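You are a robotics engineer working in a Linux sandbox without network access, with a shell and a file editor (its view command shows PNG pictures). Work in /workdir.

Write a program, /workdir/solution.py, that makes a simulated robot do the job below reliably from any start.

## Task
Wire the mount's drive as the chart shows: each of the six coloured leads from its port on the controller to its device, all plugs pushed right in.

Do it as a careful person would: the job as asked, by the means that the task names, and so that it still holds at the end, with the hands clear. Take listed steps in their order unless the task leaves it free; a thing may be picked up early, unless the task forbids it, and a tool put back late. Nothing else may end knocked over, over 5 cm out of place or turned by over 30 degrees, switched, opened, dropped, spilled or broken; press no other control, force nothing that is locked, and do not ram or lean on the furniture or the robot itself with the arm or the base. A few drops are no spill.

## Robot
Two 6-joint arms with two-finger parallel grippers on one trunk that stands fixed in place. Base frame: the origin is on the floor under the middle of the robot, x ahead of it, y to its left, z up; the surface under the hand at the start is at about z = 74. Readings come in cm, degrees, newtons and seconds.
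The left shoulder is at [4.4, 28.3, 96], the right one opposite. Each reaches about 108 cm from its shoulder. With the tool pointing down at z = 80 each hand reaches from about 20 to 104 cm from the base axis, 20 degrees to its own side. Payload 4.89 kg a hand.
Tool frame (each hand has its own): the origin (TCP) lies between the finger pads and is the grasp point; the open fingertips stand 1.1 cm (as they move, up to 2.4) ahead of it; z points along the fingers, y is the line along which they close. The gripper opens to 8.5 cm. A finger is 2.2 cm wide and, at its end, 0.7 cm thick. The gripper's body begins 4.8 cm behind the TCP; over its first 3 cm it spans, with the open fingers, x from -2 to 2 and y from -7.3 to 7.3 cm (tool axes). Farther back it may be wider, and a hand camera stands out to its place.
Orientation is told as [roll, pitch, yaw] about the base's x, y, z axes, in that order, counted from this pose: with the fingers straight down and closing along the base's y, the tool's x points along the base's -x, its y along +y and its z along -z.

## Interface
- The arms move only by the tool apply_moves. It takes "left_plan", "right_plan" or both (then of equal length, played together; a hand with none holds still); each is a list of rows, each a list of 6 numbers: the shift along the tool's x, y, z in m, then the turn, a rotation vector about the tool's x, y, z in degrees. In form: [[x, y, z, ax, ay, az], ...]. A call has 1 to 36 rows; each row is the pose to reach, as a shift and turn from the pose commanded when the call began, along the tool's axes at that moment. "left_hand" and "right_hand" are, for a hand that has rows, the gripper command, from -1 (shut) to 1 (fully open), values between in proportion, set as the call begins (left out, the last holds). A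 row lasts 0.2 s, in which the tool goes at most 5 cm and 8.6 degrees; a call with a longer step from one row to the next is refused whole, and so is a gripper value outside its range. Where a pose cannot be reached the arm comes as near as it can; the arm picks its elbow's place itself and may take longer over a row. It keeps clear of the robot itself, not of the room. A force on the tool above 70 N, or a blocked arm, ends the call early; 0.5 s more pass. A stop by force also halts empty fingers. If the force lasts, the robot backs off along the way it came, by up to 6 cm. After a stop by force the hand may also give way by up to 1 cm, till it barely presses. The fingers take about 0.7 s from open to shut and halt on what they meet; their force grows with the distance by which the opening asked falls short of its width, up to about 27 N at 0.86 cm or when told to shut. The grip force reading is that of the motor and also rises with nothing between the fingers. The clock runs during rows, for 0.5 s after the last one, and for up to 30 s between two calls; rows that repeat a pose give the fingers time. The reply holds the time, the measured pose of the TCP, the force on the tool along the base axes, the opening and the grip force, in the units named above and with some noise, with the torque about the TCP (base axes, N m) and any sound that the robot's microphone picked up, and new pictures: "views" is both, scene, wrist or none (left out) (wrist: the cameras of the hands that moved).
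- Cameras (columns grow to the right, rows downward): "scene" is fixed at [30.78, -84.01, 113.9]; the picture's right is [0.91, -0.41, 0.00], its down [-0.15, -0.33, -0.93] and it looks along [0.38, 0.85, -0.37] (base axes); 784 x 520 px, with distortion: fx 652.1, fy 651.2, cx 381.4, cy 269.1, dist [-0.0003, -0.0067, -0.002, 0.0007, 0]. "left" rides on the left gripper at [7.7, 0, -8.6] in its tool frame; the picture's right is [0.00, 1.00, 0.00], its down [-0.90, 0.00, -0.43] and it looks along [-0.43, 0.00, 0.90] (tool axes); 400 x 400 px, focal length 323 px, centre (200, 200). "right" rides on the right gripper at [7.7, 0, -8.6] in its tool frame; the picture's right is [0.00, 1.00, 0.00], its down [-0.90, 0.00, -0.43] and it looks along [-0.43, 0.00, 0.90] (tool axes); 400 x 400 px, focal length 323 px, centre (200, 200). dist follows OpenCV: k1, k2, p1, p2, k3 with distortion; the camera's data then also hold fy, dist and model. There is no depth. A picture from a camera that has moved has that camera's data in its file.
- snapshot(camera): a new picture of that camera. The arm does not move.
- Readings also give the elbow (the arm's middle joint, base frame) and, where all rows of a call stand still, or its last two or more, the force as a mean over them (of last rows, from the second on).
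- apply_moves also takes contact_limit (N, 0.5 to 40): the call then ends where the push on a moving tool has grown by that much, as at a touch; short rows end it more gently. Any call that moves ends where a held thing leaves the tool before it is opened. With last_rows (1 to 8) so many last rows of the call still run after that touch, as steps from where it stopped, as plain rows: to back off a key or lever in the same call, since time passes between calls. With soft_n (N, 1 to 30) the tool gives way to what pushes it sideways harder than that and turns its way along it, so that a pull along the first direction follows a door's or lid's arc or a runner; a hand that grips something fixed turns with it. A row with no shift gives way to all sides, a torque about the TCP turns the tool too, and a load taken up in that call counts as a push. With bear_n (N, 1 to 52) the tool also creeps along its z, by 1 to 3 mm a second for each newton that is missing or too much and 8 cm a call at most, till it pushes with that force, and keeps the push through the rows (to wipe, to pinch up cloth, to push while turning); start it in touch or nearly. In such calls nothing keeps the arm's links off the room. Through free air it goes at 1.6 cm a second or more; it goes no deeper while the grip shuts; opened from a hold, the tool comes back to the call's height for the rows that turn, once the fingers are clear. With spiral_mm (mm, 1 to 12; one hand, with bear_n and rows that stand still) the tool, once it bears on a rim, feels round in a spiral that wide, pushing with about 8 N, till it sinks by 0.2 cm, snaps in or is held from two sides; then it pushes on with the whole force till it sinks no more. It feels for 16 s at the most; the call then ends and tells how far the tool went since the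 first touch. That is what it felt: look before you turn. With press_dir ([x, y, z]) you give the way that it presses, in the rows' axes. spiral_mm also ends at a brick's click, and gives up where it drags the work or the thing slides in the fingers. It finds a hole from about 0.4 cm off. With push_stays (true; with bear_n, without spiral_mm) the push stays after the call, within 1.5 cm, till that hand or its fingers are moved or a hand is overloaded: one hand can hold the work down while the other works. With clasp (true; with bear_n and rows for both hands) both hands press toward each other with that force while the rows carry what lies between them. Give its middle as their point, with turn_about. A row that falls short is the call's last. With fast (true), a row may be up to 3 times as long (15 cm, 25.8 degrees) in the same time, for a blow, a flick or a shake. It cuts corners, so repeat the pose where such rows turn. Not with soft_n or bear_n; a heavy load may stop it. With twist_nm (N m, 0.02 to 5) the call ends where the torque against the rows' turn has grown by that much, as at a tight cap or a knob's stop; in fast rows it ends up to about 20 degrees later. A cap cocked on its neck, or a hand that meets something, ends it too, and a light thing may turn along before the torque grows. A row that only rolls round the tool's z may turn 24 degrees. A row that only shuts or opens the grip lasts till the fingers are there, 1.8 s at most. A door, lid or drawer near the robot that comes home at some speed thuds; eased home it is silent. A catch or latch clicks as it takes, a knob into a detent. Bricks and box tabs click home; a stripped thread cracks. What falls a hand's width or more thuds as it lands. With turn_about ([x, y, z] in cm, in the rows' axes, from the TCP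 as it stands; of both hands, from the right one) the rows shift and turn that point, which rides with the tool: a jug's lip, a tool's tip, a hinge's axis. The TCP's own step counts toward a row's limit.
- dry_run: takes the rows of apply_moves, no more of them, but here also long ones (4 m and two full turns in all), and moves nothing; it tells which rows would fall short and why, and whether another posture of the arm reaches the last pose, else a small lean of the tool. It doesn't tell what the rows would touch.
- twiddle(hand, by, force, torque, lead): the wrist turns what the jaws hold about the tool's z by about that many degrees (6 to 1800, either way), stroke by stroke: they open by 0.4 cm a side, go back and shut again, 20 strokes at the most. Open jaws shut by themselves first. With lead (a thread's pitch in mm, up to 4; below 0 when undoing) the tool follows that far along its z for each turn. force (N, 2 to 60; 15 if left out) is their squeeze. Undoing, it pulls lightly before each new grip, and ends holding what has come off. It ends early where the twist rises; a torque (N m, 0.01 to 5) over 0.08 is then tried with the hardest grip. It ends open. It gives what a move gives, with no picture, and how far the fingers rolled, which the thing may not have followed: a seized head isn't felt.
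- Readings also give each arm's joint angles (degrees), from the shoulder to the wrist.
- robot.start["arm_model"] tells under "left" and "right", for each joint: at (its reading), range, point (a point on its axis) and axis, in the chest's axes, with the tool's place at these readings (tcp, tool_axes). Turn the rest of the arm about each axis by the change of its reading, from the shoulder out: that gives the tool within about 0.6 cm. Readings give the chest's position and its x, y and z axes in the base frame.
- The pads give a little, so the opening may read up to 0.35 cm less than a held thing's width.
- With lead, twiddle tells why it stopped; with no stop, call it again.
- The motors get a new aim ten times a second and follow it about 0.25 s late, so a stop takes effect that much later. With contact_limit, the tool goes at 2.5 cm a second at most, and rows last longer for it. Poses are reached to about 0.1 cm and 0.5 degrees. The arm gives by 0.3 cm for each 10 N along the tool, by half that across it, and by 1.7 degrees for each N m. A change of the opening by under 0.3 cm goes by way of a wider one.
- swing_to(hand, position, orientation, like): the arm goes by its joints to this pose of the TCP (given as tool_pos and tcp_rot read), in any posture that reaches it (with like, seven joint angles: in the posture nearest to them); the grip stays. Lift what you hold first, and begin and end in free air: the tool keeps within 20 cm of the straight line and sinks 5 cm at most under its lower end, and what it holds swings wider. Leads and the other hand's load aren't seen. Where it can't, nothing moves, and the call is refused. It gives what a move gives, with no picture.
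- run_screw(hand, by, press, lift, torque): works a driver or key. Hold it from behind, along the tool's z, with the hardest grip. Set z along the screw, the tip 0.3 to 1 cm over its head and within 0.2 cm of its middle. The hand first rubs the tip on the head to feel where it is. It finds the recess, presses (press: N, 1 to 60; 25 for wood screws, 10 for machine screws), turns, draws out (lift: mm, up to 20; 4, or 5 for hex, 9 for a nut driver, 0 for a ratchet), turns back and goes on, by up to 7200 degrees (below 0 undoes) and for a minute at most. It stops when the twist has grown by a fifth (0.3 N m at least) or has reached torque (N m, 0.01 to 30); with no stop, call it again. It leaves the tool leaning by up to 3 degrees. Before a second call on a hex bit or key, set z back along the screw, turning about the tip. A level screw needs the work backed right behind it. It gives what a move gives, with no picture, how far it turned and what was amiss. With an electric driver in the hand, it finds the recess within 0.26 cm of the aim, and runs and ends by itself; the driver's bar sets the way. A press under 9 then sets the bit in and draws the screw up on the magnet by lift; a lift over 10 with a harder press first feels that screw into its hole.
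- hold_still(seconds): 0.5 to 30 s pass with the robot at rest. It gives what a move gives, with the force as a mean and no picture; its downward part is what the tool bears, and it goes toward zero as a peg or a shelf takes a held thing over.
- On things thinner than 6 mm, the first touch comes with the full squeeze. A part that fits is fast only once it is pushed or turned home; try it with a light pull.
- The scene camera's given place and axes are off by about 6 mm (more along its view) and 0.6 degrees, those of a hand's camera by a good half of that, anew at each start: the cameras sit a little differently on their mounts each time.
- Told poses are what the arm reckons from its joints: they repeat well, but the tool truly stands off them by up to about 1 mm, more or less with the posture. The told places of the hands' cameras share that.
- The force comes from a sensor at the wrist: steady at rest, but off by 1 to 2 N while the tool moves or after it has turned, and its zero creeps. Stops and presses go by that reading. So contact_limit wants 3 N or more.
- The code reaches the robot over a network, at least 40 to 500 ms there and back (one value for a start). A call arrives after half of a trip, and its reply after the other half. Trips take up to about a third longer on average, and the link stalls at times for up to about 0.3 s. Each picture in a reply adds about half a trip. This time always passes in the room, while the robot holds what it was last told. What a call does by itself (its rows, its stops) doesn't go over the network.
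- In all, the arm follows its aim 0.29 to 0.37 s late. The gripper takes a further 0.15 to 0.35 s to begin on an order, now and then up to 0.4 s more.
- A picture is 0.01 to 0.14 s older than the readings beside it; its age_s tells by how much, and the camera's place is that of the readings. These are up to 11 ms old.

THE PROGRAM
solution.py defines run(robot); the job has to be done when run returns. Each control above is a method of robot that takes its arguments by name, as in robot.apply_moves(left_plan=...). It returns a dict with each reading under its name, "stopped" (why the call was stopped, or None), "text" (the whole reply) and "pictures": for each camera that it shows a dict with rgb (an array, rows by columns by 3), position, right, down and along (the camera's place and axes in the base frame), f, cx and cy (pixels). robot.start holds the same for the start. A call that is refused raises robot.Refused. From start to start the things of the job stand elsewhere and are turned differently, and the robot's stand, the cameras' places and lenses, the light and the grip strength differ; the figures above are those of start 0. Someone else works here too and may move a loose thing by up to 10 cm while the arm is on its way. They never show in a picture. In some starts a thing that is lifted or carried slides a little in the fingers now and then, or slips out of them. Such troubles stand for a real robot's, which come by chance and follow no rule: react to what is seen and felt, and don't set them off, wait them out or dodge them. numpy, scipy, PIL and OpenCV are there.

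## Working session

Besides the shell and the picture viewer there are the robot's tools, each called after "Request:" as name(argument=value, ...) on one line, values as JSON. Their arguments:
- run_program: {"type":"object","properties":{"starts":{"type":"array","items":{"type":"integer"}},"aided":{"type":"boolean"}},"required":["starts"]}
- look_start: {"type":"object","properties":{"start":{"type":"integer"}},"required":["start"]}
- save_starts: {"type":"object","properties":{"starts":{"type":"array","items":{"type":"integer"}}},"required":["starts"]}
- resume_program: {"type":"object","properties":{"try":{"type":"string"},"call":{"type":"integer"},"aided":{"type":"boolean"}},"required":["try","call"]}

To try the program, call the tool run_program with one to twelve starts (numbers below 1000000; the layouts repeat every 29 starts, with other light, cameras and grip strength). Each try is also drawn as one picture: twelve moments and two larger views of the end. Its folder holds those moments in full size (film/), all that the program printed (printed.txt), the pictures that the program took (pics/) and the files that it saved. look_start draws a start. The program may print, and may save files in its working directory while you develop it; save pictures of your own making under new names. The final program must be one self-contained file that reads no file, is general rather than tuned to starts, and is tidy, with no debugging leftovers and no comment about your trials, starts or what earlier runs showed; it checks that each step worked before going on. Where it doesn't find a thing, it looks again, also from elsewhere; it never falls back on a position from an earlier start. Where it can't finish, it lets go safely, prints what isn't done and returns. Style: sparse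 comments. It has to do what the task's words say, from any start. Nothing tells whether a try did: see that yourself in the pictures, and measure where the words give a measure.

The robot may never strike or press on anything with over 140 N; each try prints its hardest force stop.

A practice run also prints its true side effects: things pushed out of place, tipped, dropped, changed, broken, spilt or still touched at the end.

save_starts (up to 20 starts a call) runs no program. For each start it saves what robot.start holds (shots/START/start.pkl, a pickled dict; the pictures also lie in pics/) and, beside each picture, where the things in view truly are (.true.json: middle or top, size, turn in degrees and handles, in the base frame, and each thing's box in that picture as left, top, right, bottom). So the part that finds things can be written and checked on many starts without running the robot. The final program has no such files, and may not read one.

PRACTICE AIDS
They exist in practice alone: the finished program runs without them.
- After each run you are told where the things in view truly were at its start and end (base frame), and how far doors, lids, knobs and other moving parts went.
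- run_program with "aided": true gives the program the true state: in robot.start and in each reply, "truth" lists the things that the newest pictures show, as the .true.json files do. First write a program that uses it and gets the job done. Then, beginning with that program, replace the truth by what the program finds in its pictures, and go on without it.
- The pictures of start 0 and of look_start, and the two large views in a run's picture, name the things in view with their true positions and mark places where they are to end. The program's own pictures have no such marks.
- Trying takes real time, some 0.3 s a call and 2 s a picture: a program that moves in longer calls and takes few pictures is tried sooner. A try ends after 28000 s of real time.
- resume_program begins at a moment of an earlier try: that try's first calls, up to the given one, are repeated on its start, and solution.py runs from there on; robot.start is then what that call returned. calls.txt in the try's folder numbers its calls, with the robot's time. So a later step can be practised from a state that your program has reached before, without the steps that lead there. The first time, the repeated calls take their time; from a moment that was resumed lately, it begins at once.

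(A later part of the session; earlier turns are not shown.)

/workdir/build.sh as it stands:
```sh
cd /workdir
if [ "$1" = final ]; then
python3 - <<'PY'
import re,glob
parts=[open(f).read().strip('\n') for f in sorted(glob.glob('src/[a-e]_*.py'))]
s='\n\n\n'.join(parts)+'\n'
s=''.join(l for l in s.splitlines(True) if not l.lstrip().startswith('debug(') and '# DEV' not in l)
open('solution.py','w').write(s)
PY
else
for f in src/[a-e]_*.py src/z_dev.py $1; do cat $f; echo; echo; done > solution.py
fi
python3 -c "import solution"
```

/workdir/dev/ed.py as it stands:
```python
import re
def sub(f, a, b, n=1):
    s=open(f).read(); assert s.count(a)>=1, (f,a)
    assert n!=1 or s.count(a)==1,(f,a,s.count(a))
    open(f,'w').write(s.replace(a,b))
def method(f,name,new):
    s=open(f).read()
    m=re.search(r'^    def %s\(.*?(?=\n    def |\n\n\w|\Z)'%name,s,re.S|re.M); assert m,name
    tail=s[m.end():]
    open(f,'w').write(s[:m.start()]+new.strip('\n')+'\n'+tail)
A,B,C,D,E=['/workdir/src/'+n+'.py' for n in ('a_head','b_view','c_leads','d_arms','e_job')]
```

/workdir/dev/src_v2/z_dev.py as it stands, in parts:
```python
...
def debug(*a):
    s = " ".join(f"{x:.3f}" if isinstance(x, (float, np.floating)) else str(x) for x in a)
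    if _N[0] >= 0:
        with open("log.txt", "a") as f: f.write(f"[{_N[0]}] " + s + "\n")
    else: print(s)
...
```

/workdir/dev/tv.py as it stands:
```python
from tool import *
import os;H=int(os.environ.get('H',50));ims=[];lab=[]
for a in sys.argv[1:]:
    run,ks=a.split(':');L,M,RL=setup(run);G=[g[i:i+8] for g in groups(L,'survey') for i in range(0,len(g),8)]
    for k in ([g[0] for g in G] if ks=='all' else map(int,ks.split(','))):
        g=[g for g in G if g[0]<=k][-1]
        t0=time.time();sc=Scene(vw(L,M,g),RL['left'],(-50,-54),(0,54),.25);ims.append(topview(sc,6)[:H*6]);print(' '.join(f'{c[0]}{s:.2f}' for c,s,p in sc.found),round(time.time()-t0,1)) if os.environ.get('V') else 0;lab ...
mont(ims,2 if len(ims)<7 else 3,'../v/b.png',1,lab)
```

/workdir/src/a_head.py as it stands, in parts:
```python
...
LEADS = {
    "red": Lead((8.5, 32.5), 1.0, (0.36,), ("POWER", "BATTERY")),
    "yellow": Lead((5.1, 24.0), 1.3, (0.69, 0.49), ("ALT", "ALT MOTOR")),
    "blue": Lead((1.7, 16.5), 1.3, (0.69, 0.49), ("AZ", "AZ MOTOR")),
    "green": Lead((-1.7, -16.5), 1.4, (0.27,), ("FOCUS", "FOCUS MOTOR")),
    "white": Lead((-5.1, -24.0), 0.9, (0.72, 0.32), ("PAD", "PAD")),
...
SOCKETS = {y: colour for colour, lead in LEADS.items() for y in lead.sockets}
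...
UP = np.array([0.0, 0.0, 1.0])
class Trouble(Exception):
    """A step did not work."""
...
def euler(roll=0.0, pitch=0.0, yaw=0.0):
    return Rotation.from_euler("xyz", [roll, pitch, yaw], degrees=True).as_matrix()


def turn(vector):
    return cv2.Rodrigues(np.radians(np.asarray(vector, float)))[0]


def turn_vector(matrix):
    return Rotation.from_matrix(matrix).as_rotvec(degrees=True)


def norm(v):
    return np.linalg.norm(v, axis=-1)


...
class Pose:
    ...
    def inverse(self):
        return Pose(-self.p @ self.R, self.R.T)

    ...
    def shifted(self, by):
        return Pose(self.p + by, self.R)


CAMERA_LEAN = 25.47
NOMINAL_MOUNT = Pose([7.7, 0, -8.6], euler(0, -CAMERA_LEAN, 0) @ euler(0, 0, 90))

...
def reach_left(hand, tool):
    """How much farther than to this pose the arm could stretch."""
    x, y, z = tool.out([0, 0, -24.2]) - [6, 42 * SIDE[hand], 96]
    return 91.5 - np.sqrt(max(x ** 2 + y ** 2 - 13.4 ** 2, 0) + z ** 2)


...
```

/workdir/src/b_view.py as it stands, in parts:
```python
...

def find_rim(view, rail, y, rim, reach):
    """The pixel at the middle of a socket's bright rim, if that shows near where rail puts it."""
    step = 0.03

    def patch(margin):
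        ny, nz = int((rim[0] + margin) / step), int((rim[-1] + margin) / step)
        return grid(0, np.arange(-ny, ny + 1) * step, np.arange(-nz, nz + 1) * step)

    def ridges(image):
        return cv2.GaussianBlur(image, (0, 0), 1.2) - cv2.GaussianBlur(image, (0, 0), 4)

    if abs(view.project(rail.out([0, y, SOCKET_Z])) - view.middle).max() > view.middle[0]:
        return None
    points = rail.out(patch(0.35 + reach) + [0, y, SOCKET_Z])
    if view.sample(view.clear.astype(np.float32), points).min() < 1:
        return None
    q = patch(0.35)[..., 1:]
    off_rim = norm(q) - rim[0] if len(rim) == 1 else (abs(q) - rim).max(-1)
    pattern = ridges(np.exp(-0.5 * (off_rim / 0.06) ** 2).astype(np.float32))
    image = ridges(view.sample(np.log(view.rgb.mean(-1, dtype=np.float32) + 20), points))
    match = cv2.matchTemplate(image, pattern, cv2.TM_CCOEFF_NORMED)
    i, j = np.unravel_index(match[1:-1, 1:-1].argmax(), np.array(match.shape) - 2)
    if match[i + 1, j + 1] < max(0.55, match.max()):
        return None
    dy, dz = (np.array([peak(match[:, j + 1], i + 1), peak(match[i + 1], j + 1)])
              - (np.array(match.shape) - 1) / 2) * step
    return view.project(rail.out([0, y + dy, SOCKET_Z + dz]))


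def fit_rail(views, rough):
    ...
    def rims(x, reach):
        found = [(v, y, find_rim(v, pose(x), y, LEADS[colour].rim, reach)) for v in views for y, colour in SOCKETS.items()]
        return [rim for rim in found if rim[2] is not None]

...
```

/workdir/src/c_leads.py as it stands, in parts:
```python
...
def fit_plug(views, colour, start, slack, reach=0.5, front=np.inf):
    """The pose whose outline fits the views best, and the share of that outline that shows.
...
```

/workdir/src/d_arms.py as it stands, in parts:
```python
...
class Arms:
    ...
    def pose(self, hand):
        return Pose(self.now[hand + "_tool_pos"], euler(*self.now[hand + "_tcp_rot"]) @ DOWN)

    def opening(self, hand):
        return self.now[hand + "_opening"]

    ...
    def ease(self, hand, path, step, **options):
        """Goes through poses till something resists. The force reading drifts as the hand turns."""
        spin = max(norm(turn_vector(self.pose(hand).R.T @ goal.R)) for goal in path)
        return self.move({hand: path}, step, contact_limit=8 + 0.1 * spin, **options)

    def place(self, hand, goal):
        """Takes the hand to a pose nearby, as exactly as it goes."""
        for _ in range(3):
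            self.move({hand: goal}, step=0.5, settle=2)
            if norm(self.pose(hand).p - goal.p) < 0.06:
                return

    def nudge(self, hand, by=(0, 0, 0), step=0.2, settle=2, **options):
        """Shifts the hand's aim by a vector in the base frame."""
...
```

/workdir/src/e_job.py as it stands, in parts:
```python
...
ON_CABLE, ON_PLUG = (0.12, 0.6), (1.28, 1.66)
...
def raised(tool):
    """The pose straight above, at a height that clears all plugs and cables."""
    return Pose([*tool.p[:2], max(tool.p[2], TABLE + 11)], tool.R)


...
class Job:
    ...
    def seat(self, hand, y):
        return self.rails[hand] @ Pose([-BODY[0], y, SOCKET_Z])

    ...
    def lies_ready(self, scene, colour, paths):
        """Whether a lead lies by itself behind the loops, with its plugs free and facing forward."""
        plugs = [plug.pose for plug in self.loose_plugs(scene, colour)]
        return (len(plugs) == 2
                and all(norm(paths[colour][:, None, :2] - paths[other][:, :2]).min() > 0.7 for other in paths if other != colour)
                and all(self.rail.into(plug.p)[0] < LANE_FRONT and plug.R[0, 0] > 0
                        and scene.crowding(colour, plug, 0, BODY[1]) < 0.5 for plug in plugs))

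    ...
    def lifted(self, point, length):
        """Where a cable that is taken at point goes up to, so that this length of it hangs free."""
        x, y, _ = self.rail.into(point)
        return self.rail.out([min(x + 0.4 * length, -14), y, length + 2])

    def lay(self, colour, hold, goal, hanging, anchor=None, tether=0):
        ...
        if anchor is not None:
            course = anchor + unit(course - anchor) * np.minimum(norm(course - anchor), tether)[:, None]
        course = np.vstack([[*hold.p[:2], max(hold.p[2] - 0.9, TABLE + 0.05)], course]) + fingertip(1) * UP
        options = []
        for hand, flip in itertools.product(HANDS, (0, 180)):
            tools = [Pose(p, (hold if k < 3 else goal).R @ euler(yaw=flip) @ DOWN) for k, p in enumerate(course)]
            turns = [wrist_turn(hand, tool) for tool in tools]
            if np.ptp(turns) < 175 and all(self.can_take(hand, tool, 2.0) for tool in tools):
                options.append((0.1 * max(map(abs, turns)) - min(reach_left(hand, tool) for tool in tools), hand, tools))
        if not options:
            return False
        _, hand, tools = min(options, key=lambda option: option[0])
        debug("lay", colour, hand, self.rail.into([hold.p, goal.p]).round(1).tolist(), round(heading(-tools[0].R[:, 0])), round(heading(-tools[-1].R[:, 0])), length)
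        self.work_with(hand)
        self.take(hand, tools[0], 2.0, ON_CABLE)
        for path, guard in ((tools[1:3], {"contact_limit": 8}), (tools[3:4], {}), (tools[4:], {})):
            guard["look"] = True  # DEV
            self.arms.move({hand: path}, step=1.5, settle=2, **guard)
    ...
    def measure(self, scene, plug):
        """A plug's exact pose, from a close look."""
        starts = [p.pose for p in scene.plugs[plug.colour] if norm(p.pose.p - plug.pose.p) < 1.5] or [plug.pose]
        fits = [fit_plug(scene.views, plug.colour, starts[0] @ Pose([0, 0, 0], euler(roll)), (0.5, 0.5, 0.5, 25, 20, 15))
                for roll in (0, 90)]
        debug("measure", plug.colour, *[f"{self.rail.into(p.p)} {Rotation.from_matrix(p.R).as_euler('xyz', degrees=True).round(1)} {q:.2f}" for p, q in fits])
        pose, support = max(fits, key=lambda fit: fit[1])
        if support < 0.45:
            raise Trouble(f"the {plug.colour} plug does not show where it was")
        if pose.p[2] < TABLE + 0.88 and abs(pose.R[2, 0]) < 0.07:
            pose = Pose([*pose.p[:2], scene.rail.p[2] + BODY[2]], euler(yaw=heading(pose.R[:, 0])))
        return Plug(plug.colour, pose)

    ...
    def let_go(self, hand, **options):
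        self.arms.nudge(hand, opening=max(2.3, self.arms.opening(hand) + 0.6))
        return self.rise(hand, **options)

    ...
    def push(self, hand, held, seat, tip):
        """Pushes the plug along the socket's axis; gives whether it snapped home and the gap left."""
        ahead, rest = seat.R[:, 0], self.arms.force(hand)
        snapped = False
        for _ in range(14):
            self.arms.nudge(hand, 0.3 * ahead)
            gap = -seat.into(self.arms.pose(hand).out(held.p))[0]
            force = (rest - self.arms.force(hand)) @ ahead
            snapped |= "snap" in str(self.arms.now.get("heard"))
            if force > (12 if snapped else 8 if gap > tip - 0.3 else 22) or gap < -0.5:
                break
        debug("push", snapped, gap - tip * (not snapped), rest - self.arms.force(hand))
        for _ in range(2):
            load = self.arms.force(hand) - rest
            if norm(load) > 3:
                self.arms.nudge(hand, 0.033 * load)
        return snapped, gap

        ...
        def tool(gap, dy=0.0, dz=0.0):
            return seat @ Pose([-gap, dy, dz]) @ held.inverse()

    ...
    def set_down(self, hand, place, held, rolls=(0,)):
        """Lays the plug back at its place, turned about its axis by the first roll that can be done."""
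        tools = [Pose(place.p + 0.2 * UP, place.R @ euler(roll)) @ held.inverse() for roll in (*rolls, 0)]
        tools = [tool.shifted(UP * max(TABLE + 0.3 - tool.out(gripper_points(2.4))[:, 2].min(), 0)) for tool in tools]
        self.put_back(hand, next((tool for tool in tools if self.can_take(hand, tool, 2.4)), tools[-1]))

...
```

```bash
cd /workdir/dev; python3 - <<'EOF'
from ed import *
sub(E,'''            if force > (12 if snapped else 8 if gap > tip - 0.3 else 22) or gap < -0.5:
                break
''','''            enough = 12 if snapped else 8 if gap > tip - 0.3 else 22
            if force > enough or gap < -0.5 or self.arms.opening(hand) < ON_PLUG[0]:
                break
''')
sub(B,'''        found = [(v, y, find_rim(v, pose(x), y, LEADS[colour].rim, reach)) for v in views for y, colour in SOCKETS.items()]
''','''        found = [(view, y, find_rim(view, pose(x), y, reach)) for view in views for y in SOCKETS]
''')
sub(B,'def find_rim(view, rail, y, rim, reach):','def find_rim(view, rail, y, reach):')
sub(B,'''    step = 0.03
''','''    rim, step = LEADS[SOCKETS[y]].rim, 0.03
''')
sub(E,'''        return (len(plugs) == 2
                and all(norm(paths[colour][:, None, :2] - paths[other][:, :2]).min() > 0.7 for other in paths if other != colour)
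''','''        gaps = [norm(paths[colour][:, None, :2] - paths[other][:, :2]).min() for other in paths if other != colour]
        return (len(plugs) == 2 and all(gap > 0.7 for gap in gaps)
''')
sub(E,'''                options.append((0.1 * max(map(abs, turns)) - min(reach_left(hand, tool) for tool in tools), hand, tools))
''','''                strain = 0.1 * max(map(abs, turns)) - min(reach_left(hand, tool) for tool in tools)
                options.append((strain, hand, tools))
''')
sub(E,'''        fits = [fit_plug(scene.views, plug.colour, starts[0] @ Pose([0, 0, 0], euler(roll)), (0.5, 0.5, 0.5, 25, 20, 15))
                for roll in (0, 90)]
''','''        fits = [fit_plug(scene.views, plug.colour, starts[0].rolled(roll), (0.5, 0.5, 0.5, 25, 20, 15))
                for roll in (0, 90)]
''')
sub(E,'Pose(place.p + 0.2 * UP, place.R @ euler(roll)) @ held.inverse()','place.shifted(0.2 * UP).rolled(roll) @ held.inverse()')
sub(A,'''        return Pose(self.p + by, self.R)
''','''        return Pose(self.p + by, self.R)

    def rolled(self, by):
        return Pose(self.p, self.R @ euler(by))
''')
EOF
cat > fault.py <<'EOF'
# Practice only: the harness lets go or stops short by itself, to exercise the recovery code.
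P_DROP, P_PART, P_SIDE, P_LAY = 0.25, 0.15, 0.2, 0.2
_rng = [None]
def _chance(p):
    return _rng[0].random() < p
_Job = Job
class Job(_Job):
    def __init__(self, robot):
        super().__init__(robot)
        _rng[0] = np.random.default_rng(int(abs(sum(robot.start["left_tool_pos"])) * 100))
    def drop(self, hand):
        self.arms.nudge(hand, opening=3); self.arms.nudge(hand, opening=0)
    def carry(self, hand, goal):
        if _chance(P_DROP):
            a, b = raised(self.arms.pose(hand)), raised(goal)
            s = _rng[0].uniform(-0.2, 1.5); t = np.clip(s, 0, 1)
            mid = Pose(a.p + t * (b.p - a.p), a.R @ turn(t * turn_vector(a.R.T @ b.R)))
            self.arms.ease(hand, [a, mid] + [goal] * bool(s > 1.25), 2.5)
            debug("   ! FAULT drop", s)
            self.drop(hand)
            raise Trouble("the plug slipped out of the fingers")
        return super().carry(hand, goal)
    def push(self, hand, held, seat, tip):
        if tip < 5 and _chance(P_PART):
            left = _rng[0].uniform(0.35, tip - 0.4)
            debug("   ! FAULT part", left)
            self.arms.nudge(hand, (tip + 0.35 - left) * seat.R[:, 0])
            return True, 0
        return super().push(hand, held, seat, tip)
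    def pick(self, hand, plug, tool):
        held = super().pick(hand, plug, tool)
        if plug.p[2] < 76 and len(LEADS[self.colour].rim) == 2 and self.arms.opening(hand) > 1.5 and _chance(P_SIDE):
            debug("   ! FAULT side")
            self.set_down(hand, tool @ held, held, (55, -55))
            self.failures[self.colour] -= 1
            raise Trouble("rolled on purpose")
        return held
    def connect(self, survey, plug, y):
        self.colour = plug.colour
        return super().connect(survey, plug, y)
    def take(self, hand, tool, opening, widths):
        super().take(hand, tool, opening, widths)
        if widths == ON_CABLE and _chance(P_LAY):
            s = _rng[0].uniform(0.3, 1)
            self.arms.ease(hand, [Pose(tool.p + s * (self.lifted(tool.p, 21) - tool.p), tool.R)], 1.5)
            debug("   ! FAULT cable", s)
            self.drop(hand); self.let_go(hand)
            raise Trouble("the lead slipped")
EOF
cd ..; sh build.sh dev/fault.py
```

```text
(no output)
```

Request:
run_program(starts=[0,6,7,8,11,14,15,16], aided=true)

```text
start 0: the program ran to its end; ended at 2135 s after 762 calls; force stops 0; side effects: none; picture: runs/013_start0/film.png
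truly, at the start (base frame, cm): red lead middle [54.8, 16.8, 74.3]; red plug middle [66.2, 14.4, 74.7], turned -118.0 degrees; red plug middle [63.2, 8.7, 74.7], turned -118.0 degrees; yellow lead middle [62.4, 20.3, 74.3]; yellow plug middle [71.6, 22.5, 74.7], turned -66.0 degrees; yellow plug middle [74.3, 16.7, 74.7], turned -66.0 degrees; blue lead middle [63.0, -11.8, 74.4]; blue plug middle [74.1, -6.7, 74.7], turned -79.0 degrees; blue plug middle [74.5, -13.0, 74.7], turned -82.0 degrees; green lead middle [62.3, 2.8, 74.3]; green plug middle [74.1, 4.7, 74.7], turned -97.0 degrees; green plug middle [73.4, -1.7, 74.7], turned -97.0 degrees; white lead middle [53.5, -40.9, 74.3]; white plug middle [61.2, -32.0, 74.7], turned -57.0 degrees; white plug middle [64.7, -37.4, 74.7], turned -57.0 degrees; purple lead middle [58.1, -17.9, 74.4]
truly, at the end (base frame, cm): red lead middle [68.5, 14.8, 76.0]; red plug middle [78.1, 26.5, 77.4], turned -90.0 degrees; red plug middle [78.1, 2.5, 77.4], turned -90.0 degrees; yellow lead middle [68.2, 10.4, 75.6]; yellow plug middle [78.2, 18.0, 77.4], turned -90.0 degrees; yellow plug middle [78.2, -0.8, 77.4], turned -91.0 degrees; blue lead middle [67.3, 3.1, 75.6]; blue plug middle [78.2, 10.5, 77.4], turned -90.0 degrees; blue plug middle [78.3, -4.2, 77.4], turned -90.0 degrees; green lead middle [67.3, -15.1, 75.6]; green plug middle [78.3, -7.7, 77.4], turned -90.0 degrees; green plug middle [78.3, -22.5, 77.4], turned -90.0 degrees; white lead middle [67.7, -20.4, 75.7]; white plug middle [78.1, -11.1, 77.4], turned -90.0 degrees; white plug middle [78.0, -29.9, 77.3], turned -90.0 degrees; purple lead middle [68.6, -26.5, 75.7]
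Trying anew: the lead slipped.
Trying anew: the lead slipped.
Trying anew: rolled on purpose.
Trying anew: rolled on purpose.
Trying anew: the plug slipped out of the fingers.
Trying anew: the red plug did not lie free.
Trying anew: the plug slipped out of the fingers.
Trying anew: the red plug did not lie free.
12 of 12 plugs are right in.

start 6: the program ran to its end; ended at 2470 s after 867 calls; force stops 0; side effects: none; picture: runs/013_start6/film.png
truly, at the start (base frame, cm): red lead middle [55.6, 9.1, 74.3]; red plug middle [66.8, 12.5, 74.7], turned -89.0 degrees; red plug middle [66.9, 6.1, 74.7], turned -89.0 degrees; yellow lead middle [61.9, 16.4, 74.3]; yellow plug middle [71.2, 22.5, 74.7], turned -62.0 degrees; yellow plug middle [74.2, 16.9, 74.7], turned -62.0 degrees; blue lead middle [59.2, -18.7, 74.3]; blue plug middle [70.6, -15.4, 74.7], turned -90.0 degrees; blue plug middle [70.6, -21.8, 74.7], turned -90.0 degrees; green lead middle [62.1, -8.2, 74.3]; green plug middle [72.3, -2.0, 74.7], turned -74.0 degrees; green plug middle [74.0, -8.2, 74.7], turned -74.0 degrees; white lead middle [58.4, -39.2, 74.3]; white plug middle [70.0, -37.5, 74.7], turned -97.0 degrees; white plug middle [69.2, -43.9, 74.7], turned -97.0 degrees; purple lead middle [57.4, -26.7, 74.3]
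truly, at the end (base frame, cm): red lead middle [68.5, 9.5, 75.9]; red plug middle [78.1, 21.5, 77.4], turned -90.0 degrees; red plug middle [78.1, -2.5, 77.4], turned -90.0 degrees; yellow lead middle [67.8, 4.5, 75.7]; yellow plug middle [78.2, 13.0, 77.4], turned -90.0 degrees; yellow plug middle [78.3, -5.8, 77.4], turned -90.0 degrees; blue lead middle [67.3, -1.7, 75.7]; blue plug middle [78.2, 5.5, 77.4], turned -90.0 degrees; blue plug middle [78.3, -9.3, 77.4], turned -90.0 degrees; green lead middle [67.3, -20.3, 75.7]; green plug middle [78.3, -12.7, 77.4], turned -90.0 degrees; green plug middle [78.3, -27.5, 77.4], turned -90.0 degrees; white lead middle [67.7, -25.4, 75.7]; white plug middle [78.0, -16.0, 77.4], turned -90.0 degrees; white plug middle [78.1, -35.0, 77.4], turned -90.0 degrees; purple lead middle [68.5, -31.6, 76.0]
Trying anew: the lead slipped.
Trying anew: the lead slipped.
Trying anew: the fingers got no proper hold.
Trying anew: the lead slipped.
Trying anew: the lead slipped.
Trying anew: the lead slipped.
Trying anew: the green plug did not lie free.
Trying anew: the plug slipped out of the fingers.
Trying anew: the lead slipped.
Trying anew: the lead slipped.
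Trying anew: rolled on purpose.
Trying anew: the plug slipped out of the fingers.
12 of 12 plugs are right in.

start 7: the program ran to its end; ended at 3164 s after 1137 calls; force stops 0; side effects: none; picture: runs/013_start7/film.png
truly, at the start (base frame, cm): red lead middle [63.2, 8.2, 74.3]; red plug middle [74.7, 10.6, 74.7], turned -94.0 degrees; red plug middle [74.2, 4.2, 74.7], turned -94.0 degrees; yellow lead middle [55.5, 17.5, 74.3]; yellow plug middle [65.9, 23.2, 74.7], turned -77.0 degrees; yellow plug middle [67.4, 17.0, 74.7], turned -77.0 degrees; blue lead middle [68.1, -19.9, 74.3]; blue plug middle [77.8, -13.1, 74.7], turned -70.0 degrees; blue plug middle [80.0, -19.1, 74.7], turned -70.0 degrees; green lead middle [65.5, -10.1, 74.3]; green plug middle [73.6, -1.2, 74.7], turned -58.0 degrees; green plug middle [77.0, -6.7, 74.7], turned -58.0 degrees; white lead middle [54.3, -41.2, 74.3]; white plug middle [64.9, -36.2, 74.7], turned -80.0 degrees; white plug middle [66.0, -42.5, 74.7], turned -80.0 degrees; purple lead middle [66.0, -31.2, 74.3]
truly, at the end (base frame, cm): red lead middle [73.5, 9.3, 75.5]; red plug middle [82.9, 21.5, 77.3], turned -90.0 degrees; red plug middle [83.1, -2.5, 77.4], turned -90.0 degrees; yellow lead middle [49.2, 17.0, 74.4]; yellow plug middle [56.1, 22.8, 74.7], turned -94.0 degrees; yellow plug middle [63.8, 14.7, 74.7], turned -86.0 degrees; blue lead middle [49.9, 18.0, 75.0]; blue plug middle [61.4, 16.0, 74.7], turned 104.0 degrees; blue plug middle [60.4, 23.7, 75.0], turned 94.0 degrees; green lead middle [72.3, -20.0, 75.6]; green plug middle [83.3, -12.7, 77.4], turned -90.0 degrees; green plug middle [83.3, -27.5, 77.4], turned -90.0 degrees; white lead middle [72.7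, -25.3, 75.8]; white plug middle [83.1, -16.1, 77.4], turned -90.0 degrees; white plug middle [83.1, -35.0, 77.4], turned -90.0 degrees; purple lead middle [73.6, -31.2, 75.8]
Trying anew: the lead slipped.
Trying anew: the lead slipped.
Trying anew: the lead slipped.
Trying anew: the lead slipped.
Trying anew: the lead slipped.
Trying anew: the lead slipped.
Trying anew: the lead slipped.
Trying anew: the plug slipped out of the fingers.
Trying anew: the lead slipped.
Trying anew: the red plug did not lie free.
Trying anew: the blue plug did not lie free.
Trying anew: the plug slipped out of the fingers.
Trying anew: the red plug is not right in.
Trying anew: the red plug is not right in.
Trying anew: the red plug did not lie free.
Trying anew: the fingers met something on their way down.
Trying anew: the fingers met something on their way down.
Trying anew: the yellow plug did not lie free.
Trying anew: the blue plug did not lie free.
Trying anew: the blue plug did not lie free.
Trying anew: the blue plug did not lie free.
Trying anew: the red plug is not right in.
Trying anew: the red plug is not right in.
Trying anew: the red plug did not lie free.
Trying anew: the fingers met something on their way down.
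Trying anew: the fingers met something on their way down.
Trying anew: the yellow plug did not lie free.
Trying anew: the blue plug did not lie free.
Trying anew: the blue plug did not lie free.
Trying anew: the blue plug did not lie free.
Trying anew: the fingers met something on their way down.
Trying anew: the fingers met something on their way down.
Trying anew: the yellow plug did not lie free.
Trying anew: the blue plug did not lie free.
Not done: the yellow lead is not plugged into the port ALT.
Not done: the yellow lead is not plugged into the device ALT MOTOR.
Not done: the blue lead is not plugged into the port AZ.
Not done: the blue lead is not plugged into the device AZ MOTOR.
8 of 12 plugs are right in.

start 8: the program ran to its end; ended at 2877 s after 979 calls; force stops 0; side effects: none; picture: runs/013_start8/film.png
truly, at the start (base frame, cm): red lead middle [60.9, 4.4, 74.4]; red plug middle [71.7, 8.9, 74.7], turned -83.0 degrees; red plug middle [72.5, 2.6, 74.7], turned -83.0 degrees; yellow lead middle [64.3, 15.5, 74.3]; yellow plug middle [72.2, 24.4, 74.7], turned -57.0 degrees; yellow plug middle [75.7, 19.0, 74.7], turned -57.0 degrees; blue lead middle [63.2, -18.9, 74.3]; blue plug middle [73.5, -13.0, 74.7], turned -76.0 degrees; blue plug middle [75.0, -19.2, 74.7], turned -76.0 degrees; green lead middle [68.4, 1.4, 74.3]; green plug middle [79.7, 5.2, 74.7], turned -87.0 degrees; green plug middle [80.1, -1.2, 74.7], turned -87.0 degrees; white lead middle [65.5, -39.2, 74.3]; white plug middle [77.2, -39.1, 74.7], turned -105.0 degrees; white plug middle [75.6, -45.3, 74.7], turned -105.0 degrees; purple lead middle [62.1, -28.2, 74.3]
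truly, at the end (base frame, cm): red lead middle [73.5, 9.4, 75.7]; red plug middle [83.0, 21.5, 77.3], turned -90.0 degrees; red plug middle [83.1, -2.5, 77.4], turned -90.0 degrees; yellow lead middle [72.7, 3.6, 75.7]; yellow plug middle [83.2, 13.0, 77.4], turned -90.0 degrees; yellow plug middle [83.3, -5.8, 77.4], turned -90.0 degrees; blue lead middle [72.3, -1.9, 75.6]; blue plug middle [83.2, 5.5, 77.4], turned -90.0 degrees; blue plug middle [83.2, -9.2, 77.4], turned -91.0 degrees; green lead middle [76.1, -19.9, 77.1]; green plug middle [83.3, -27.5, 77.4], turned 90.0 degrees; green plug middle [83.3, -12.7, 77.4], turned 90.0 degrees; white lead middle [72.8, -25.4, 75.7]; white plug middle [83.0, -16.1, 77.4], turned -89.0 degrees; white plug middle [83.1, -35.0, 77.4], turned -90.0 degrees; purple lead middle [73.6, -31.4, 75.7]
Trying anew: the lead slipped.
Trying anew: the lead slipped.
Trying anew: the lead slipped.
Trying anew: the lead slipped.
Trying anew: the green plug did not lie free.
Trying anew: the plug slipped out of the fingers.
Trying anew: the lead slipped.
Trying anew: the lead slipped.
Trying anew: the plug slipped out of the fingers.
Trying anew: rolled on purpose.
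Trying anew: rolled on purpose.
Trying anew: the white plug is not right in.
Trying anew: the white plug did not lie free.
Trying anew: the green plug did not lie free.
Trying anew: the lead slipped.
Trying anew: the lead slipped.
Trying anew: the white plug did not lie free.
Trying anew: the plug slipped out of the fingers.
Trying anew: the white plug did not lie free.
Trying anew: the white plug did not lie free.
12 of 12 plugs are right in.

start 11: the program ran to its end; ended at 1839 s after 675 calls; force stops 0; side effects: none; picture: runs/013_start11/film.png
truly, at the start (base frame, cm): red lead middle [57.8, 3.0, 74.4]; red plug middle [69.4, 1.7, 74.7], turned -109.0 degrees; red plug middle [67.2, -4.0, 74.7], turned -113.0 degrees; yellow lead middle [56.0, 12.6, 74.3]; yellow plug middle [67.5, 14.8, 74.7], turned -92.0 degrees; yellow plug middle [67.3, 8.4, 74.7], turned -98.0 degrees; blue lead middle [61.0, -14.2, 74.3]; blue plug middle [72.8, -12.4, 74.7], turned -97.0 degrees; blue plug middle [72.0, -18.8, 74.7], turned -97.0 degrees; green lead middle [64.8, 2.1, 74.3]; green plug middle [76.5, 1.0, 74.7], turned -112.0 degrees; green plug middle [74.6, -5.1, 74.7], turned -110.0 degrees; white lead middle [64.4, -42.4, 74.3]; white plug middle [75.5, -38.5, 74.7], turned -87.0 degrees; white plug middle [75.9, -44.9, 74.7], turned -87.0 degrees; purple lead middle [58.3, -29.5, 74.3]
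truly, at the end (base frame, cm): red lead middle [73.5, 9.3, 75.9]; red plug middle [83.1, 21.5, 77.4], turned -90.0 degrees; red plug middle [83.1, -2.5, 77.4], turned -90.0 degrees; yellow lead middle [72.8, 3.4, 75.7]; yellow plug middle [83.3, 13.0, 77.4], turned -90.0 degrees; yellow plug middle [83.2, -6.0, 77.4], turned -88.0 degrees; blue lead middle [72.3, -1.9, 75.7]; blue plug middle [83.3, 5.5, 77.4], turned -90.0 degrees; blue plug middle [83.3, -9.3, 77.4], turned -90.0 degrees; green lead middle [72.3, -20.0, 75.7]; green plug middle [83.3, -12.7, 77.4], turned -90.0 degrees; green plug middle [83.3, -27.5, 77.4], turned -90.0 degrees; white lead middle [72.7, -25.6, 75.6]; white plug middle [83.1, -16.1, 77.4], turned -90.0 degrees; white plug middle [83.0, -35.0, 77.4], turned -90.0 degrees; purple lead middle [73.5, -31.4, 76.0]
Trying anew: the plug slipped out of the fingers.
Trying anew: rolled on purpose.
Trying anew: the plug slipped out of the fingers.
Trying anew: rolled on purpose.
Trying anew: the red plug is not right in.
Trying anew: the lead slipped.
Trying anew: the lead slipped.
12 of 12 plugs are right in.

start 14: the program ran to its end; ended at 2061 s after 674 calls; force stops 0; side effects: none; picture: runs/013_start14/film.png
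truly, at the start (base frame, cm): red lead middle [68.2, 14.0, 74.3]; red plug middle [79.7, 16.3, 74.7], turned -94.0 degrees; red plug middle [79.2, 9.9, 74.7], turned -94.0 degrees; yellow lead middle [61.2, 23.0, 74.3]; yellow plug middle [70.4, 30.6, 74.7], turned -66.0 degrees; yellow plug middle [73.0, 24.7, 74.7], turned -66.0 degrees; blue lead middle [63.2, -19.1, 74.4]; blue plug middle [70.1, -9.3, 74.7], turned -51.0 degrees; blue plug middle [74.1, -14.3, 74.7], turned -52.0 degrees; green lead middle [65.8, -2.7, 74.3]; green plug middle [76.1, 3.4, 74.7], turned -75.0 degrees; green plug middle [77.8, -2.7, 74.7], turned -75.0 degrees; white lead middle [62.2, -39.4, 74.3]; white plug middle [73.3, -35.6, 74.7], turned -87.0 degrees; white plug middle [73.6, -42.0, 74.7], turned -87.0 degrees; purple lead middle [60.9, -22.7, 74.4]
truly, at the end (base frame, cm): red lead middle [73.5, 14.5, 75.9]; red plug middle [83.1, 2.5, 77.4], turned -90.0 degrees; yellow lead middle [72.7, 8.6, 75.7]; yellow plug middle [83.3, -0.8, 77.4], turned -90.0 degrees; blue lead middle [72.3, 3.3, 75.6]; blue plug middle [83.2, 10.5, 77.4], turned -90.0 degrees; blue plug middle [83.3, -4.2, 77.4], turned -90.0 degrees; green lead middle [72.3, -15.1, 75.7]; green plug middle [83.3, -7.7, 77.4], turned -90.0 degrees; white lead middle [72.7, -20.4, 75.9]; white plug middle [83.1, -11.0, 77.4], turned -90.0 degrees; white plug middle [83.1, -29.9, 77.4], turned -90.0 degrees; purple lead middle [73.7, -26.3, 76.0]; purple plug middle [83.3, -14.5, 77.4], turned -90.0 degrees; purple plug middle [83.3, -38.5, 77.4], turned -90.0 degrees
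Trying anew: the lead slipped.
Trying anew: the plug slipped out of the fingers.
Trying anew: the plug slipped out of the fingers.
Trying anew: rolled on purpose.
Trying anew: rolled on purpose.
Trying anew: the plug slipped out of the fingers.
Trying anew: rolled on purpose.
12 of 12 plugs are right in.

start 15: the program ran to its end; ended at 4061 s after 1202 calls; force stops 0; side effects: none; picture: runs/013_start15/film.png
truly, at the start (base frame, cm): red lead middle [57.5, 13.2, 74.3]; red plug middle [68.7, 16.6, 74.7], turned -89.0 degrees; red plug middle [68.8, 10.2, 74.7], turned -89.0 degrees; yellow lead middle [61.9, 27.8, 74.3]; yellow plug middle [73.8, 28.6, 74.7], turned -102.0 degrees; yellow plug middle [72.4, 22.3, 74.7], turned -102.0 degrees; blue lead middle [62.5, -14.0, 74.3]; blue plug middle [71.7, -9.6, 74.7], turned -60.0 degrees; blue plug middle [74.8, -15.2, 74.7], turned -60.0 degrees; green lead middle [58.2, -3.4, 74.3]; green plug middle [69.0, 1.7, 74.7], turned -80.0 degrees; green plug middle [70.1, -4.6, 74.7], turned -80.0 degrees; white lead middle [61.2, -38.7, 74.3]; white plug middle [72.9, -38.1, 74.7], turned -103.0 degrees; white plug middle [71.5, -44.4, 74.7], turned -103.0 degrees; purple lead middle [51.2, -18.0, 74.3]
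truly, at the end (base frame, cm): red lead middle [68.5, 14.6, 75.9]; red plug middle [78.1, 26.5, 77.4], turned -90.0 degrees; red plug middle [78.1, 2.5, 77.4], turned -90.0 degrees; yellow lead middle [67.8, 8.4, 75.5]; yellow plug middle [78.2, 18.0, 77.4], turned -89.0 degrees; yellow plug middle [78.2, -0.9, 77.4], turned -89.0 degrees; blue lead middle [60.9, 0.1, 74.5]; blue plug middle [76.8, -4.1, 74.7], turned 66.0 degrees; blue plug middle [59.0, 14.9, 74.7], turned 144.0 degrees; green lead middle [67.3, -15.1, 75.6]; green plug middle [78.3, -7.7, 77.4], turned -90.0 degrees; green plug middle [78.3, -22.5, 77.4], turned -90.0 degrees; white lead middle [67.8, -20.5, 75.5]; white plug middle [78.0, -11.0, 77.4], turned -91.0 degrees; white plug middle [78.0, -29.9, 77.4], turned -91.0 degrees; purple lead middle [68.5, -26.4, 76.0]
Trying anew: the lead slipped.
Trying anew: the lead slipped.
Trying anew: the lead slipped.
Trying anew: the lead slipped.
Trying anew: the plug slipped out of the fingers.
Trying anew: the yellow plug did not lie free.
Trying anew: the yellow plug did not lie free.
Trying anew: the lead slipped.
Trying anew: the plug slipped out of the fingers.
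Trying anew: the white plug is not right in.
Trying anew: the white plug did not lie free.
Trying anew: the plug slipped out of the fingers.
Trying anew: the plug slipped out of the fingers.
Trying anew: the red plug did not lie free.
Trying anew: the plug slipped out of the fingers.
Trying anew: the purple plug did not lie free.
Trying anew: the blue plug is not right in.
Trying anew: the blue plug did not lie free.
Trying anew: the plug slipped out of the fingers.
Trying anew: the plug slipped out of the fingers.
Trying anew: the blue plug did not lie free.
Trying anew: the blue plug did not lie free.
Trying anew: the blue plug did not lie free.
Trying anew: the blue plug did not lie free.
Trying anew: the blue plug did not lie free.
Trying anew: the blue plug did not lie free.
Trying anew: the blue plug did not lie free.
Trying anew: the blue plug did not lie free.
Trying anew: the blue plug did not lie free.
Trying anew: the blue plug did not lie free.
Trying anew: the blue plug did not lie free.
Trying anew: the blue plug did not lie free.
Trying anew: the blue plug did not lie free.
Trying anew: the blue plug did not lie free.
Trying anew: the blue plug did not lie free.
Trying anew: the blue plug did not lie free.
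Trying anew: the blue plug did not lie free.
Not done: the blue lead is not plugged into the port AZ.
Not done: the blue lead is not plugged into the device AZ MOTOR.
10 of 12 plugs are right in.

start 16: the program ran to its end; ended at 1830 s after 651 calls; force stops 0; side effects: none; picture: runs/013_start16/film.png
truly, at the start (base frame, cm): red lead middle [62.6, 13.5, 74.3]; red plug middle [73.4, 18.1, 74.7], turned -83.0 degrees; red plug middle [74.2, 11.7, 74.7], turned -83.0 degrees; yellow lead middle [65.8, 27.4, 74.3]; yellow plug middle [77.5, 29.6, 74.7], turned -95.0 degrees; yellow plug middle [76.9, 23.2, 74.7], turned -95.0 degrees; blue lead middle [66.5, -12.6, 74.3]; blue plug middle [78.0, -9.3, 74.7], turned -90.0 degrees; blue plug middle [78.0, -15.7, 74.7], turned -90.0 degrees; green lead middle [63.5, -0.5, 74.3]; green plug middle [74.9, 3.3, 74.7], turned -87.0 degrees; green plug middle [75.2, -3.1, 74.7], turned -87.0 degrees; white lead middle [57.6, -35.3, 74.3]; white plug middle [69.0, -32.6, 74.7], turned -93.0 degrees; white plug middle [68.7, -39.0, 74.7], turned -93.0 degrees; purple lead middle [62.7, -25.9, 74.3]
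truly, at the end (base frame, cm): red lead middle [73.5, 14.4, 76.0]; red plug middle [83.1, 2.5, 77.4], turned -90.0 degrees; yellow lead middle [72.7, 8.6, 75.6]; yellow plug middle [83.2, -0.9, 77.4], turned -90.0 degrees; blue lead middle [72.3, 3.2, 75.7]; blue plug middle [83.3, 10.5, 77.4], turned -90.0 degrees; blue plug middle [83.3, -4.3, 77.4], turned -90.0 degrees; green lead middle [72.3, -15.1, 75.7]; green plug middle [83.3, -7.7, 77.4], turned -90.0 degrees; green plug middle [83.3, -22.5, 77.4], turned -90.0 degrees; white lead middle [72.7, -20.5, 75.6]; white plug middle [83.0, -11.1, 77.4], turned -89.0 degrees; white plug middle [83.1, -30.0, 77.4], turned -90.0 degrees; purple lead middle [73.5, -26.6, 76.0]; purple plug middle [83.3, -14.5, 77.4], turned -90.0 degrees; purple plug middle [83.3, -38.5, 77.4], turned -90.0 degrees
Trying anew: the lead slipped.
Trying anew: the plug slipped out of the fingers.
Trying anew: the plug slipped out of the fingers.
Trying anew: the plug slipped out of the fingers.
Trying anew: the plug slipped out of the fingers.
12 of 12 plugs are right in.
```

```bash
cd /workdir/dev; sed -i 's/g\[i:i+8\] for g in groups(L,.survey.) for i in range(0,len(g),8)/g[i:i+9] for g in groups(L,"survey") for i in range(0,len(g),9)/; s/(-50,-54),(0,54)/(-50,-56),(0,56)/' tv.py; grep -v "None snap\|\] take\|\] held\|\] push\|inspect\|crowding 0.0\|mount\|rail" ../runs/013_start7/log.txt | sed "s/{'[a-z]': [^}]*}//" | cut -c1-150 | sed -n 1,150p
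```

```text
[3] rough [ 85.12 -10.75  74.  ] 0.000 0.736
[27] plan 33.747 red>43.5 white>-31 blue>18.5 purple>-18.5 green>-6 yellow>6  {'wb': 0.2}
[27] lay red left [[-29.1, 19.9, 0.2], [-42.0, 43.5, 0.4]] -102 -90 23.000
[32]    ! FAULT cable 0.841
[36] TROUBLE the lead slipped
[45] plan 40.747 white>-31 red>43.5 blue>18.5 purple>-18.5 green>-6 yellow>6  {'wb': 0.1, 'wp': 0.1}
[45] lay white right [[-38.0, -31.5, 0.4], [-42.0, -31.0, 0.4]] -84 -90 23.000
[63] plan 37.124 red>43.5 blue>18.5 green>-6 purple>-18.5 yellow>6  {'wb': 0.3}
[63] lay red left [[-32.2, 22.0, 0.4], [-42.0, 42.0, 0.4]] 72 90 24.000
[81] plan 25.543 blue>18.5 green>-6 purple>-18.5 yellow>6  {}
[81] lay blue right [[-23.5, -11.6, 0.1], [-42.0, 18.5, 0.4]] 102 90 23.000
[99] plan 21.493 green>-6 purple>-18.5 yellow>6  {}
[99] lay green right [[-25.6, -3.2, 0.1], [-42.0, -6.0, 0.4]] -58 -90 23.000
[104]    ! FAULT cable 0.973
[108] TROUBLE the lead slipped
[117] plan 28.558 green>-6 purple>-18.5 yellow>6  {}
[117] lay green right [[-28.6, -13.0, 0.2], [-42.0, -3.0, 0.4]] -30 -90 25.000
[135] plan 19.728 purple>-18.5 yellow>31  {}
[135] lay purple right [[-26.5, -19.1, 0.5], [-42.0, -18.5, 0.4]] 82 90 23.000
[153] plan 15.661 yellow>31  {}
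[153] lay yellow left [[-36.7, 27.3, 0.3], [-42.0, 31.0, 0.4]] -84 -90 23.000
[158]    ! FAULT cable 0.817
[162] TROUBLE the lead slipped
[171] plan 33.853 yellow>31 blue>18.5  {'yb': 4.9, 'wb': 0.2}
[171] lay yellow left [[-39.2, 25.1, 0.6], [-42.0, 31.0, 0.4]] -86 -90 23.000
[176]    ! FAULT cable 0.920
[180] TROUBLE the lead slipped
[189] plan 40.677 yellow>31 blue>18.5  {'yb': 2.4}
[189] lay yellow left [[-43.8, 22.0, 0.5], [-42.0, 34.0, 0.4]] -44 -90 25.000
[194]    ! FAULT cable 0.471
[198] TROUBLE the lead slipped
[207] plan 47.601 yellow>31 blue>18.5  {'yb': 3.1}
[207] lay yellow left [[-39.1, 18.9, 0.6], [-42.0, 34.0, 0.4]] 4 -90 29.000
[226] plan 63.838 yellow>31 red>43.5  {'ry': 1.7, 'yr': 3.7}
[226] lay yellow left [[-42.0, 35.7, 0.4], [-42.0, 34.0, 0.4]] -100 -90 27.000
[244] plan 69.487 yellow>31 red>43.5  {'ry': 0.5, 'yr': 4.7}
[244] lay yellow left [[-41.3, 36.7, 0.5], [-42.0, 32.5, 0.4]] 60 90 24.000
[262] plan 76.067 yellow>31 red>43.5  {}
[262] lay yellow left [[-41.4, 35.2, 0.2], [-42.0, 28.0, 0.4]] 52 90 25.000
[280] plan 75.669 yellow>31 blue>18.5  {'yb': 4.7}
[280] lay yellow left [[-36.9, 22.4, 0.7], [-42.0, 34.0, 0.4]] -10 -90 30.000
[299] plan 104.154 blue>6 red>18.5  {'yr': 3.8, 'yb': 7.1, 'br': 5.0, 'by': 2.1, 'wb': 2.6, 'pr': 1.5}
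[299] lay blue left [[-36.1, 41.6, 0.2], [-42.0, 3.0, 0.4]] -6 90 25.000
[317] plan 109.855 yellow>31 blue>18.5 green>-6  {'yb': 9.0, 'yg': 7.7, 'by': 2.1, 'bg': 3.6, 'gb': 0.2, 'wb': 0.1}
[317] lay yellow left [[-36.4, -2.7, 1.2], [-42.0, 34.0, 0.4]] -20 -90 27.000
[335] plan 112.360 blue>6 red>18.5  {'ry': 0.4, 'yr': 6.0, 'yb': 9.0, 'br': 5.5, 'by': 1.9, 'wb': 0.2, 'pr': 0.9}
[335] lay blue right [[-41.3, 37.5, 0.6], [-42.0, 9.0, 0.4]] 74 90 28.000
[340]    ! FAULT cable 0.999
[344] TROUBLE the lead slipped
[353] plan 125.359 red>18.5 blue>6  {'ry': 0.7, 'rb': 9.5, 'yr': 5.1, 'yb': 6.2, 'br': 7.3, 'by': 0.2, 'wb': 0.3, 'pr': 3.2}
[353] lay red left [[-38.3, 38.6, 0.3], [-42.0, 21.5, 0.4]] -12 -90 29.000
[372] plan 113.471 blue>6 red>18.5  {'yb': 3.9, 'by': 5.3}
[372] lay blue left [[-33.2, 48.8, 0.7], [-42.0, 3.0, 0.4]] -36 -90 27.000
[377]    ! FAULT cable 0.341
[381] TROUBLE the lead slipped
[390] plan 117.784 red>18.5  {'yb': 4.5, 'by': 6.5}
[390] lay red left [[-41.8, 22.5, 0.3], [-42.0, 21.5, 0.4]] -90 -90 29.000
[409] plan 124.553 red>18.5  {'yb': 4.5, 'by': 5.2}
[409] lay red left [[-39.3, 26.3, 0.3], [-42.0, 18.5, 0.4]] 20 90 23.000
[427] plan 92.707  {'yb': 5.0, 'by': 6.4}
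[432] measure green [-24.78  -8.04   0.71] [-0.2 -0.2 -1.3] 0.94 [-24.82  -8.01   0.77] [102.6  -1.4  -0.6] 0.84
[451] seated green -16.500 -0.121 1.000
[465] measure green [-23.16   0.83   0.72] [ 0.7  0.  78.8] 0.98 [-23.16   0.83   0.71] [102.1   0.   78.8] 0.96
[469]    ! FAULT drop 0.588
[470]    ! carry/drop None thud []
[473] TROUBLE the plug slipped out of the fingers
[487] measure green [-6.14 -3.71  0.7 ] [-0.7  0.3 29.1] 1.00 [-6.15 -3.74  0.64] [92.1  1.9 28.9] 0.89
[506] seated green -1.700 -0.092 1.000
[515] plan 84.916 blue>6  {'yb': 4.9, 'by': 7.0, 'wb': 0.4}
[515] lay blue left [[-32.2, 50.5, 0.7], [-42.0, 3.0, 0.4]] -18 90 26.000
[534] plan 92.591 blue>31  {'by': 6.3, 'wb': 0.9}
[534] lay blue left [[-41.9, 1.5, 0.8], [-42.0, 29.5, 0.4]] -82 -90 24.000
[552] plan 137.801  {'yr': 4.2, 'yb': 1.9, 'br': 0.8, 'by': 8.1, 'pr': 0.4}
[557] measure purple [-22.86 -14.34   0.7 ] [0.6 0.2 6.7] 0.99 [-22.89 -14.36   0.67] [95.4  1.7  6.7] 0.90
[576] seated purple -8.500 -0.071 1.000
[590] measure purple [-21.62 -24.28   0.69] [  0.3   0.3 -76.3] 0.98 [-21.61 -24.27   0.69] [ 78.8   0.  -76.5] 0.94
[590] crowding 0.112
[608] seated purple -32.500 -0.065 0.987
[617] plan 137.577 red>6  {'yr': 3.7, 'yb': 1.9, 'by': 8.7, 'wb': 1.0}
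[617] lay red left [[-41.4, 15.7, 0.3], [-42.0, 9.0, 0.4]] -56 -90 26.000
[622]    ! FAULT cable 0.848
[626] TROUBLE the lead slipped
[635] plan 93.053  {'yb': 1.9, 'by': 7.8}
[635] plan 137.762  {'yb': 1.9, 'by': 7.8}
[635] TROUBLE the red plug did not lie free
[644] plan 93.044  {'yb': 1.9, 'by': 7.4, 'wb': 0.3}
[644] plan 93.044  {'yb': 1.9, 'by': 7.4, 'wb': 0.3}
[644] TROUBLE the blue plug did not lie free
[653] plan 93.080  {'yb': 2.0, 'by': 7.7, 'wb': 0.2}
[658] measure white [-23.43 -27.43   0.72] [-0.6  0.1 -2.4] 0.99 [-23.45 -27.44   0.75] [80.6 -1.3 -3. ] 0.86
[662]    ! FAULT drop 1.342
[666] TROUBLE the plug slipped out of the fingers
[675] plan 101.428 white>-18.5  {'yb': 1.9, 'by': 8.0}
[675] lay white right [[-23.8, -13.4, 0.4], [-42.0, -15.5, 0.4]] 84 90 25.000
[693] plan 90.280  {'yb': 2.0, 'by': 8.0}
[698] measure white [-22.14 -12.13   0.72] [-1.7  0.3 -2. ] 0.94 [-22.18 -12.09   0.82] [103.7  -2.8  -1. ] 0.85
[713] seated white -5.100 -0.066 1.000
[727] measure white [-23.19 -22.56   0.69] [ -1.7  -0.5 -87.3] 1.00 [-23.19 -22.56   0.69] [ 76.9  -0.5 -87.3] 0.99
[743] seated white -24.000 -0.075 1.000
[752] plan 90.268  {'yb': 1.9, 'by': 7.5}
[757] measure red [-25.44  22.17   0.78] [ 0.9  0.2 24.2] 0.91 [-25.49  22.19   0.82] [94.6 -0.8 25. ] 0.79
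[762]    ! FAULT part 0.496
[765] seated red 32.500 0.886 0.921
[769] secure 32.500 9.000 0.527
[769] TROUBLE the red plug is not right in
[778] plan 135  {'yb': 2.0, 'by': 6.4}
[782] secure 32.500 9.000 0.479
[782] TROUBLE the red plug is not right in
[791] plan 135  {'yb': 2.1, 'by': 7.7}
[791] plan 135  {'yb': 2.1, 'by': 7.7}
[791] TROUBLE the red plug did not lie free
[800] plan 135  {'ry': 0.1, 'yb': 2.0, 'by': 7.6}
[805] measure yellow [-20.82  25.61   0.69] [-0.1  0.3  3.9] 0.97 [-20.87  25.61   0.67] [96.1  0.4  4.4] 0.87
[805] crowding 0.533
[807]    ! take/take stopped in row 10 (right hand): FORCE None []
[808] TROUBLE the fingers met something on their way down
[817] plan 135  {'yb': 2.0, 'by': 7.6}
[822] measure yellow [-20.81  25.62   0.66] [-0.9  0.3  3.6] 0.97 [-20.87  25.62   0.68] [97.7 -1.2  4.4] 0.81
[822] crowding 0.523
[824]    ! take/take stopped in row 9 (right hand): FORCE None []
[825] TROUBLE the fingers met something on their way down
[834] plan 135  {'ry': 0.6, 'yb': 2.0, 'by': 8.5}
[834] plan 135  {'ry': 0.6, 'yb': 2.0, 'by': 8.5}
[834] TROUBLE the yellow plug did not lie free
[843] plan 135  {'ry': 0.8, 'yb': 1.8, 'by': 7.2}
[848] measure blue [-23.51  27.07   0.75] [ 2.   0.6 13.1] 0.86 [-23.54  27.06   0.75] [99.9 -0.3 13.4] 0.72
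[848] crowding 3.706
[848] plan 135  {'ry': 0.8, 'yb': 1.8, 'by': 7.2}
[848] TROUBLE the blue plug did not lie free
[857] plan 135  {'ry': 0.3, 'yb': 2.0, 'by': 7.8}
[862] measure blue [-23.48  27.05   0.74] [ 1.7  0.8 13. ] 0.87 [-23.52  27.05   0.76] [100.    0.2  13.4] 0.73
[862] crowding 3.698
[862] plan 135  {'ry': 0.3, 'yb': 2.0, 'by': 7.8}
[862] TROUBLE the blue plug did not lie free
[871] plan 135  {'ry': 1.7, 'yb': 2.0, 'by': 7.6}
[871] plan 135  {'ry': 1.7, 'yb': 2.0, 'by': 7.6}
[871] TROUBLE the blue plug did not lie free
[880] plan 135  {'ry': 0.8, 'yb': 2.1, 'by': 7.2}
[884] secure 32.500 9.000 0.511
[884] TROUBLE the red plug is not right in
[893] plan 135  {'ry': 0.3, 'yb': 2.0, 'by': 7.8}
[897] secure 32.500 9.000 0.537
[897] TROUBLE the red plug is not right in
[906] plan 135  {'yb': 2.0, 'by': 7.9}
[906] plan 135  {'yb': 2.0, 'by': 7.9}
[906] TROUBLE the red plug did not lie free
[915] plan 135  {'yb': 2.0, 'by': 7.3}
[920] measure yellow [-20.83  25.6    0.72] [1.3 0.5 3.8] 0.97 [-20.87  25.59   0.68] [96.7  0.9  4.1] 0.83
[920] crowding 0.604
[922]    ! take/take stopped in row 10 (right hand): FORCE None []
```

```bash
cd /workdir/dev; python3 tv.py 013_start7:171,207,226,244,262,280,299,317,335,427,534,653
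```

```text
(no output)
```

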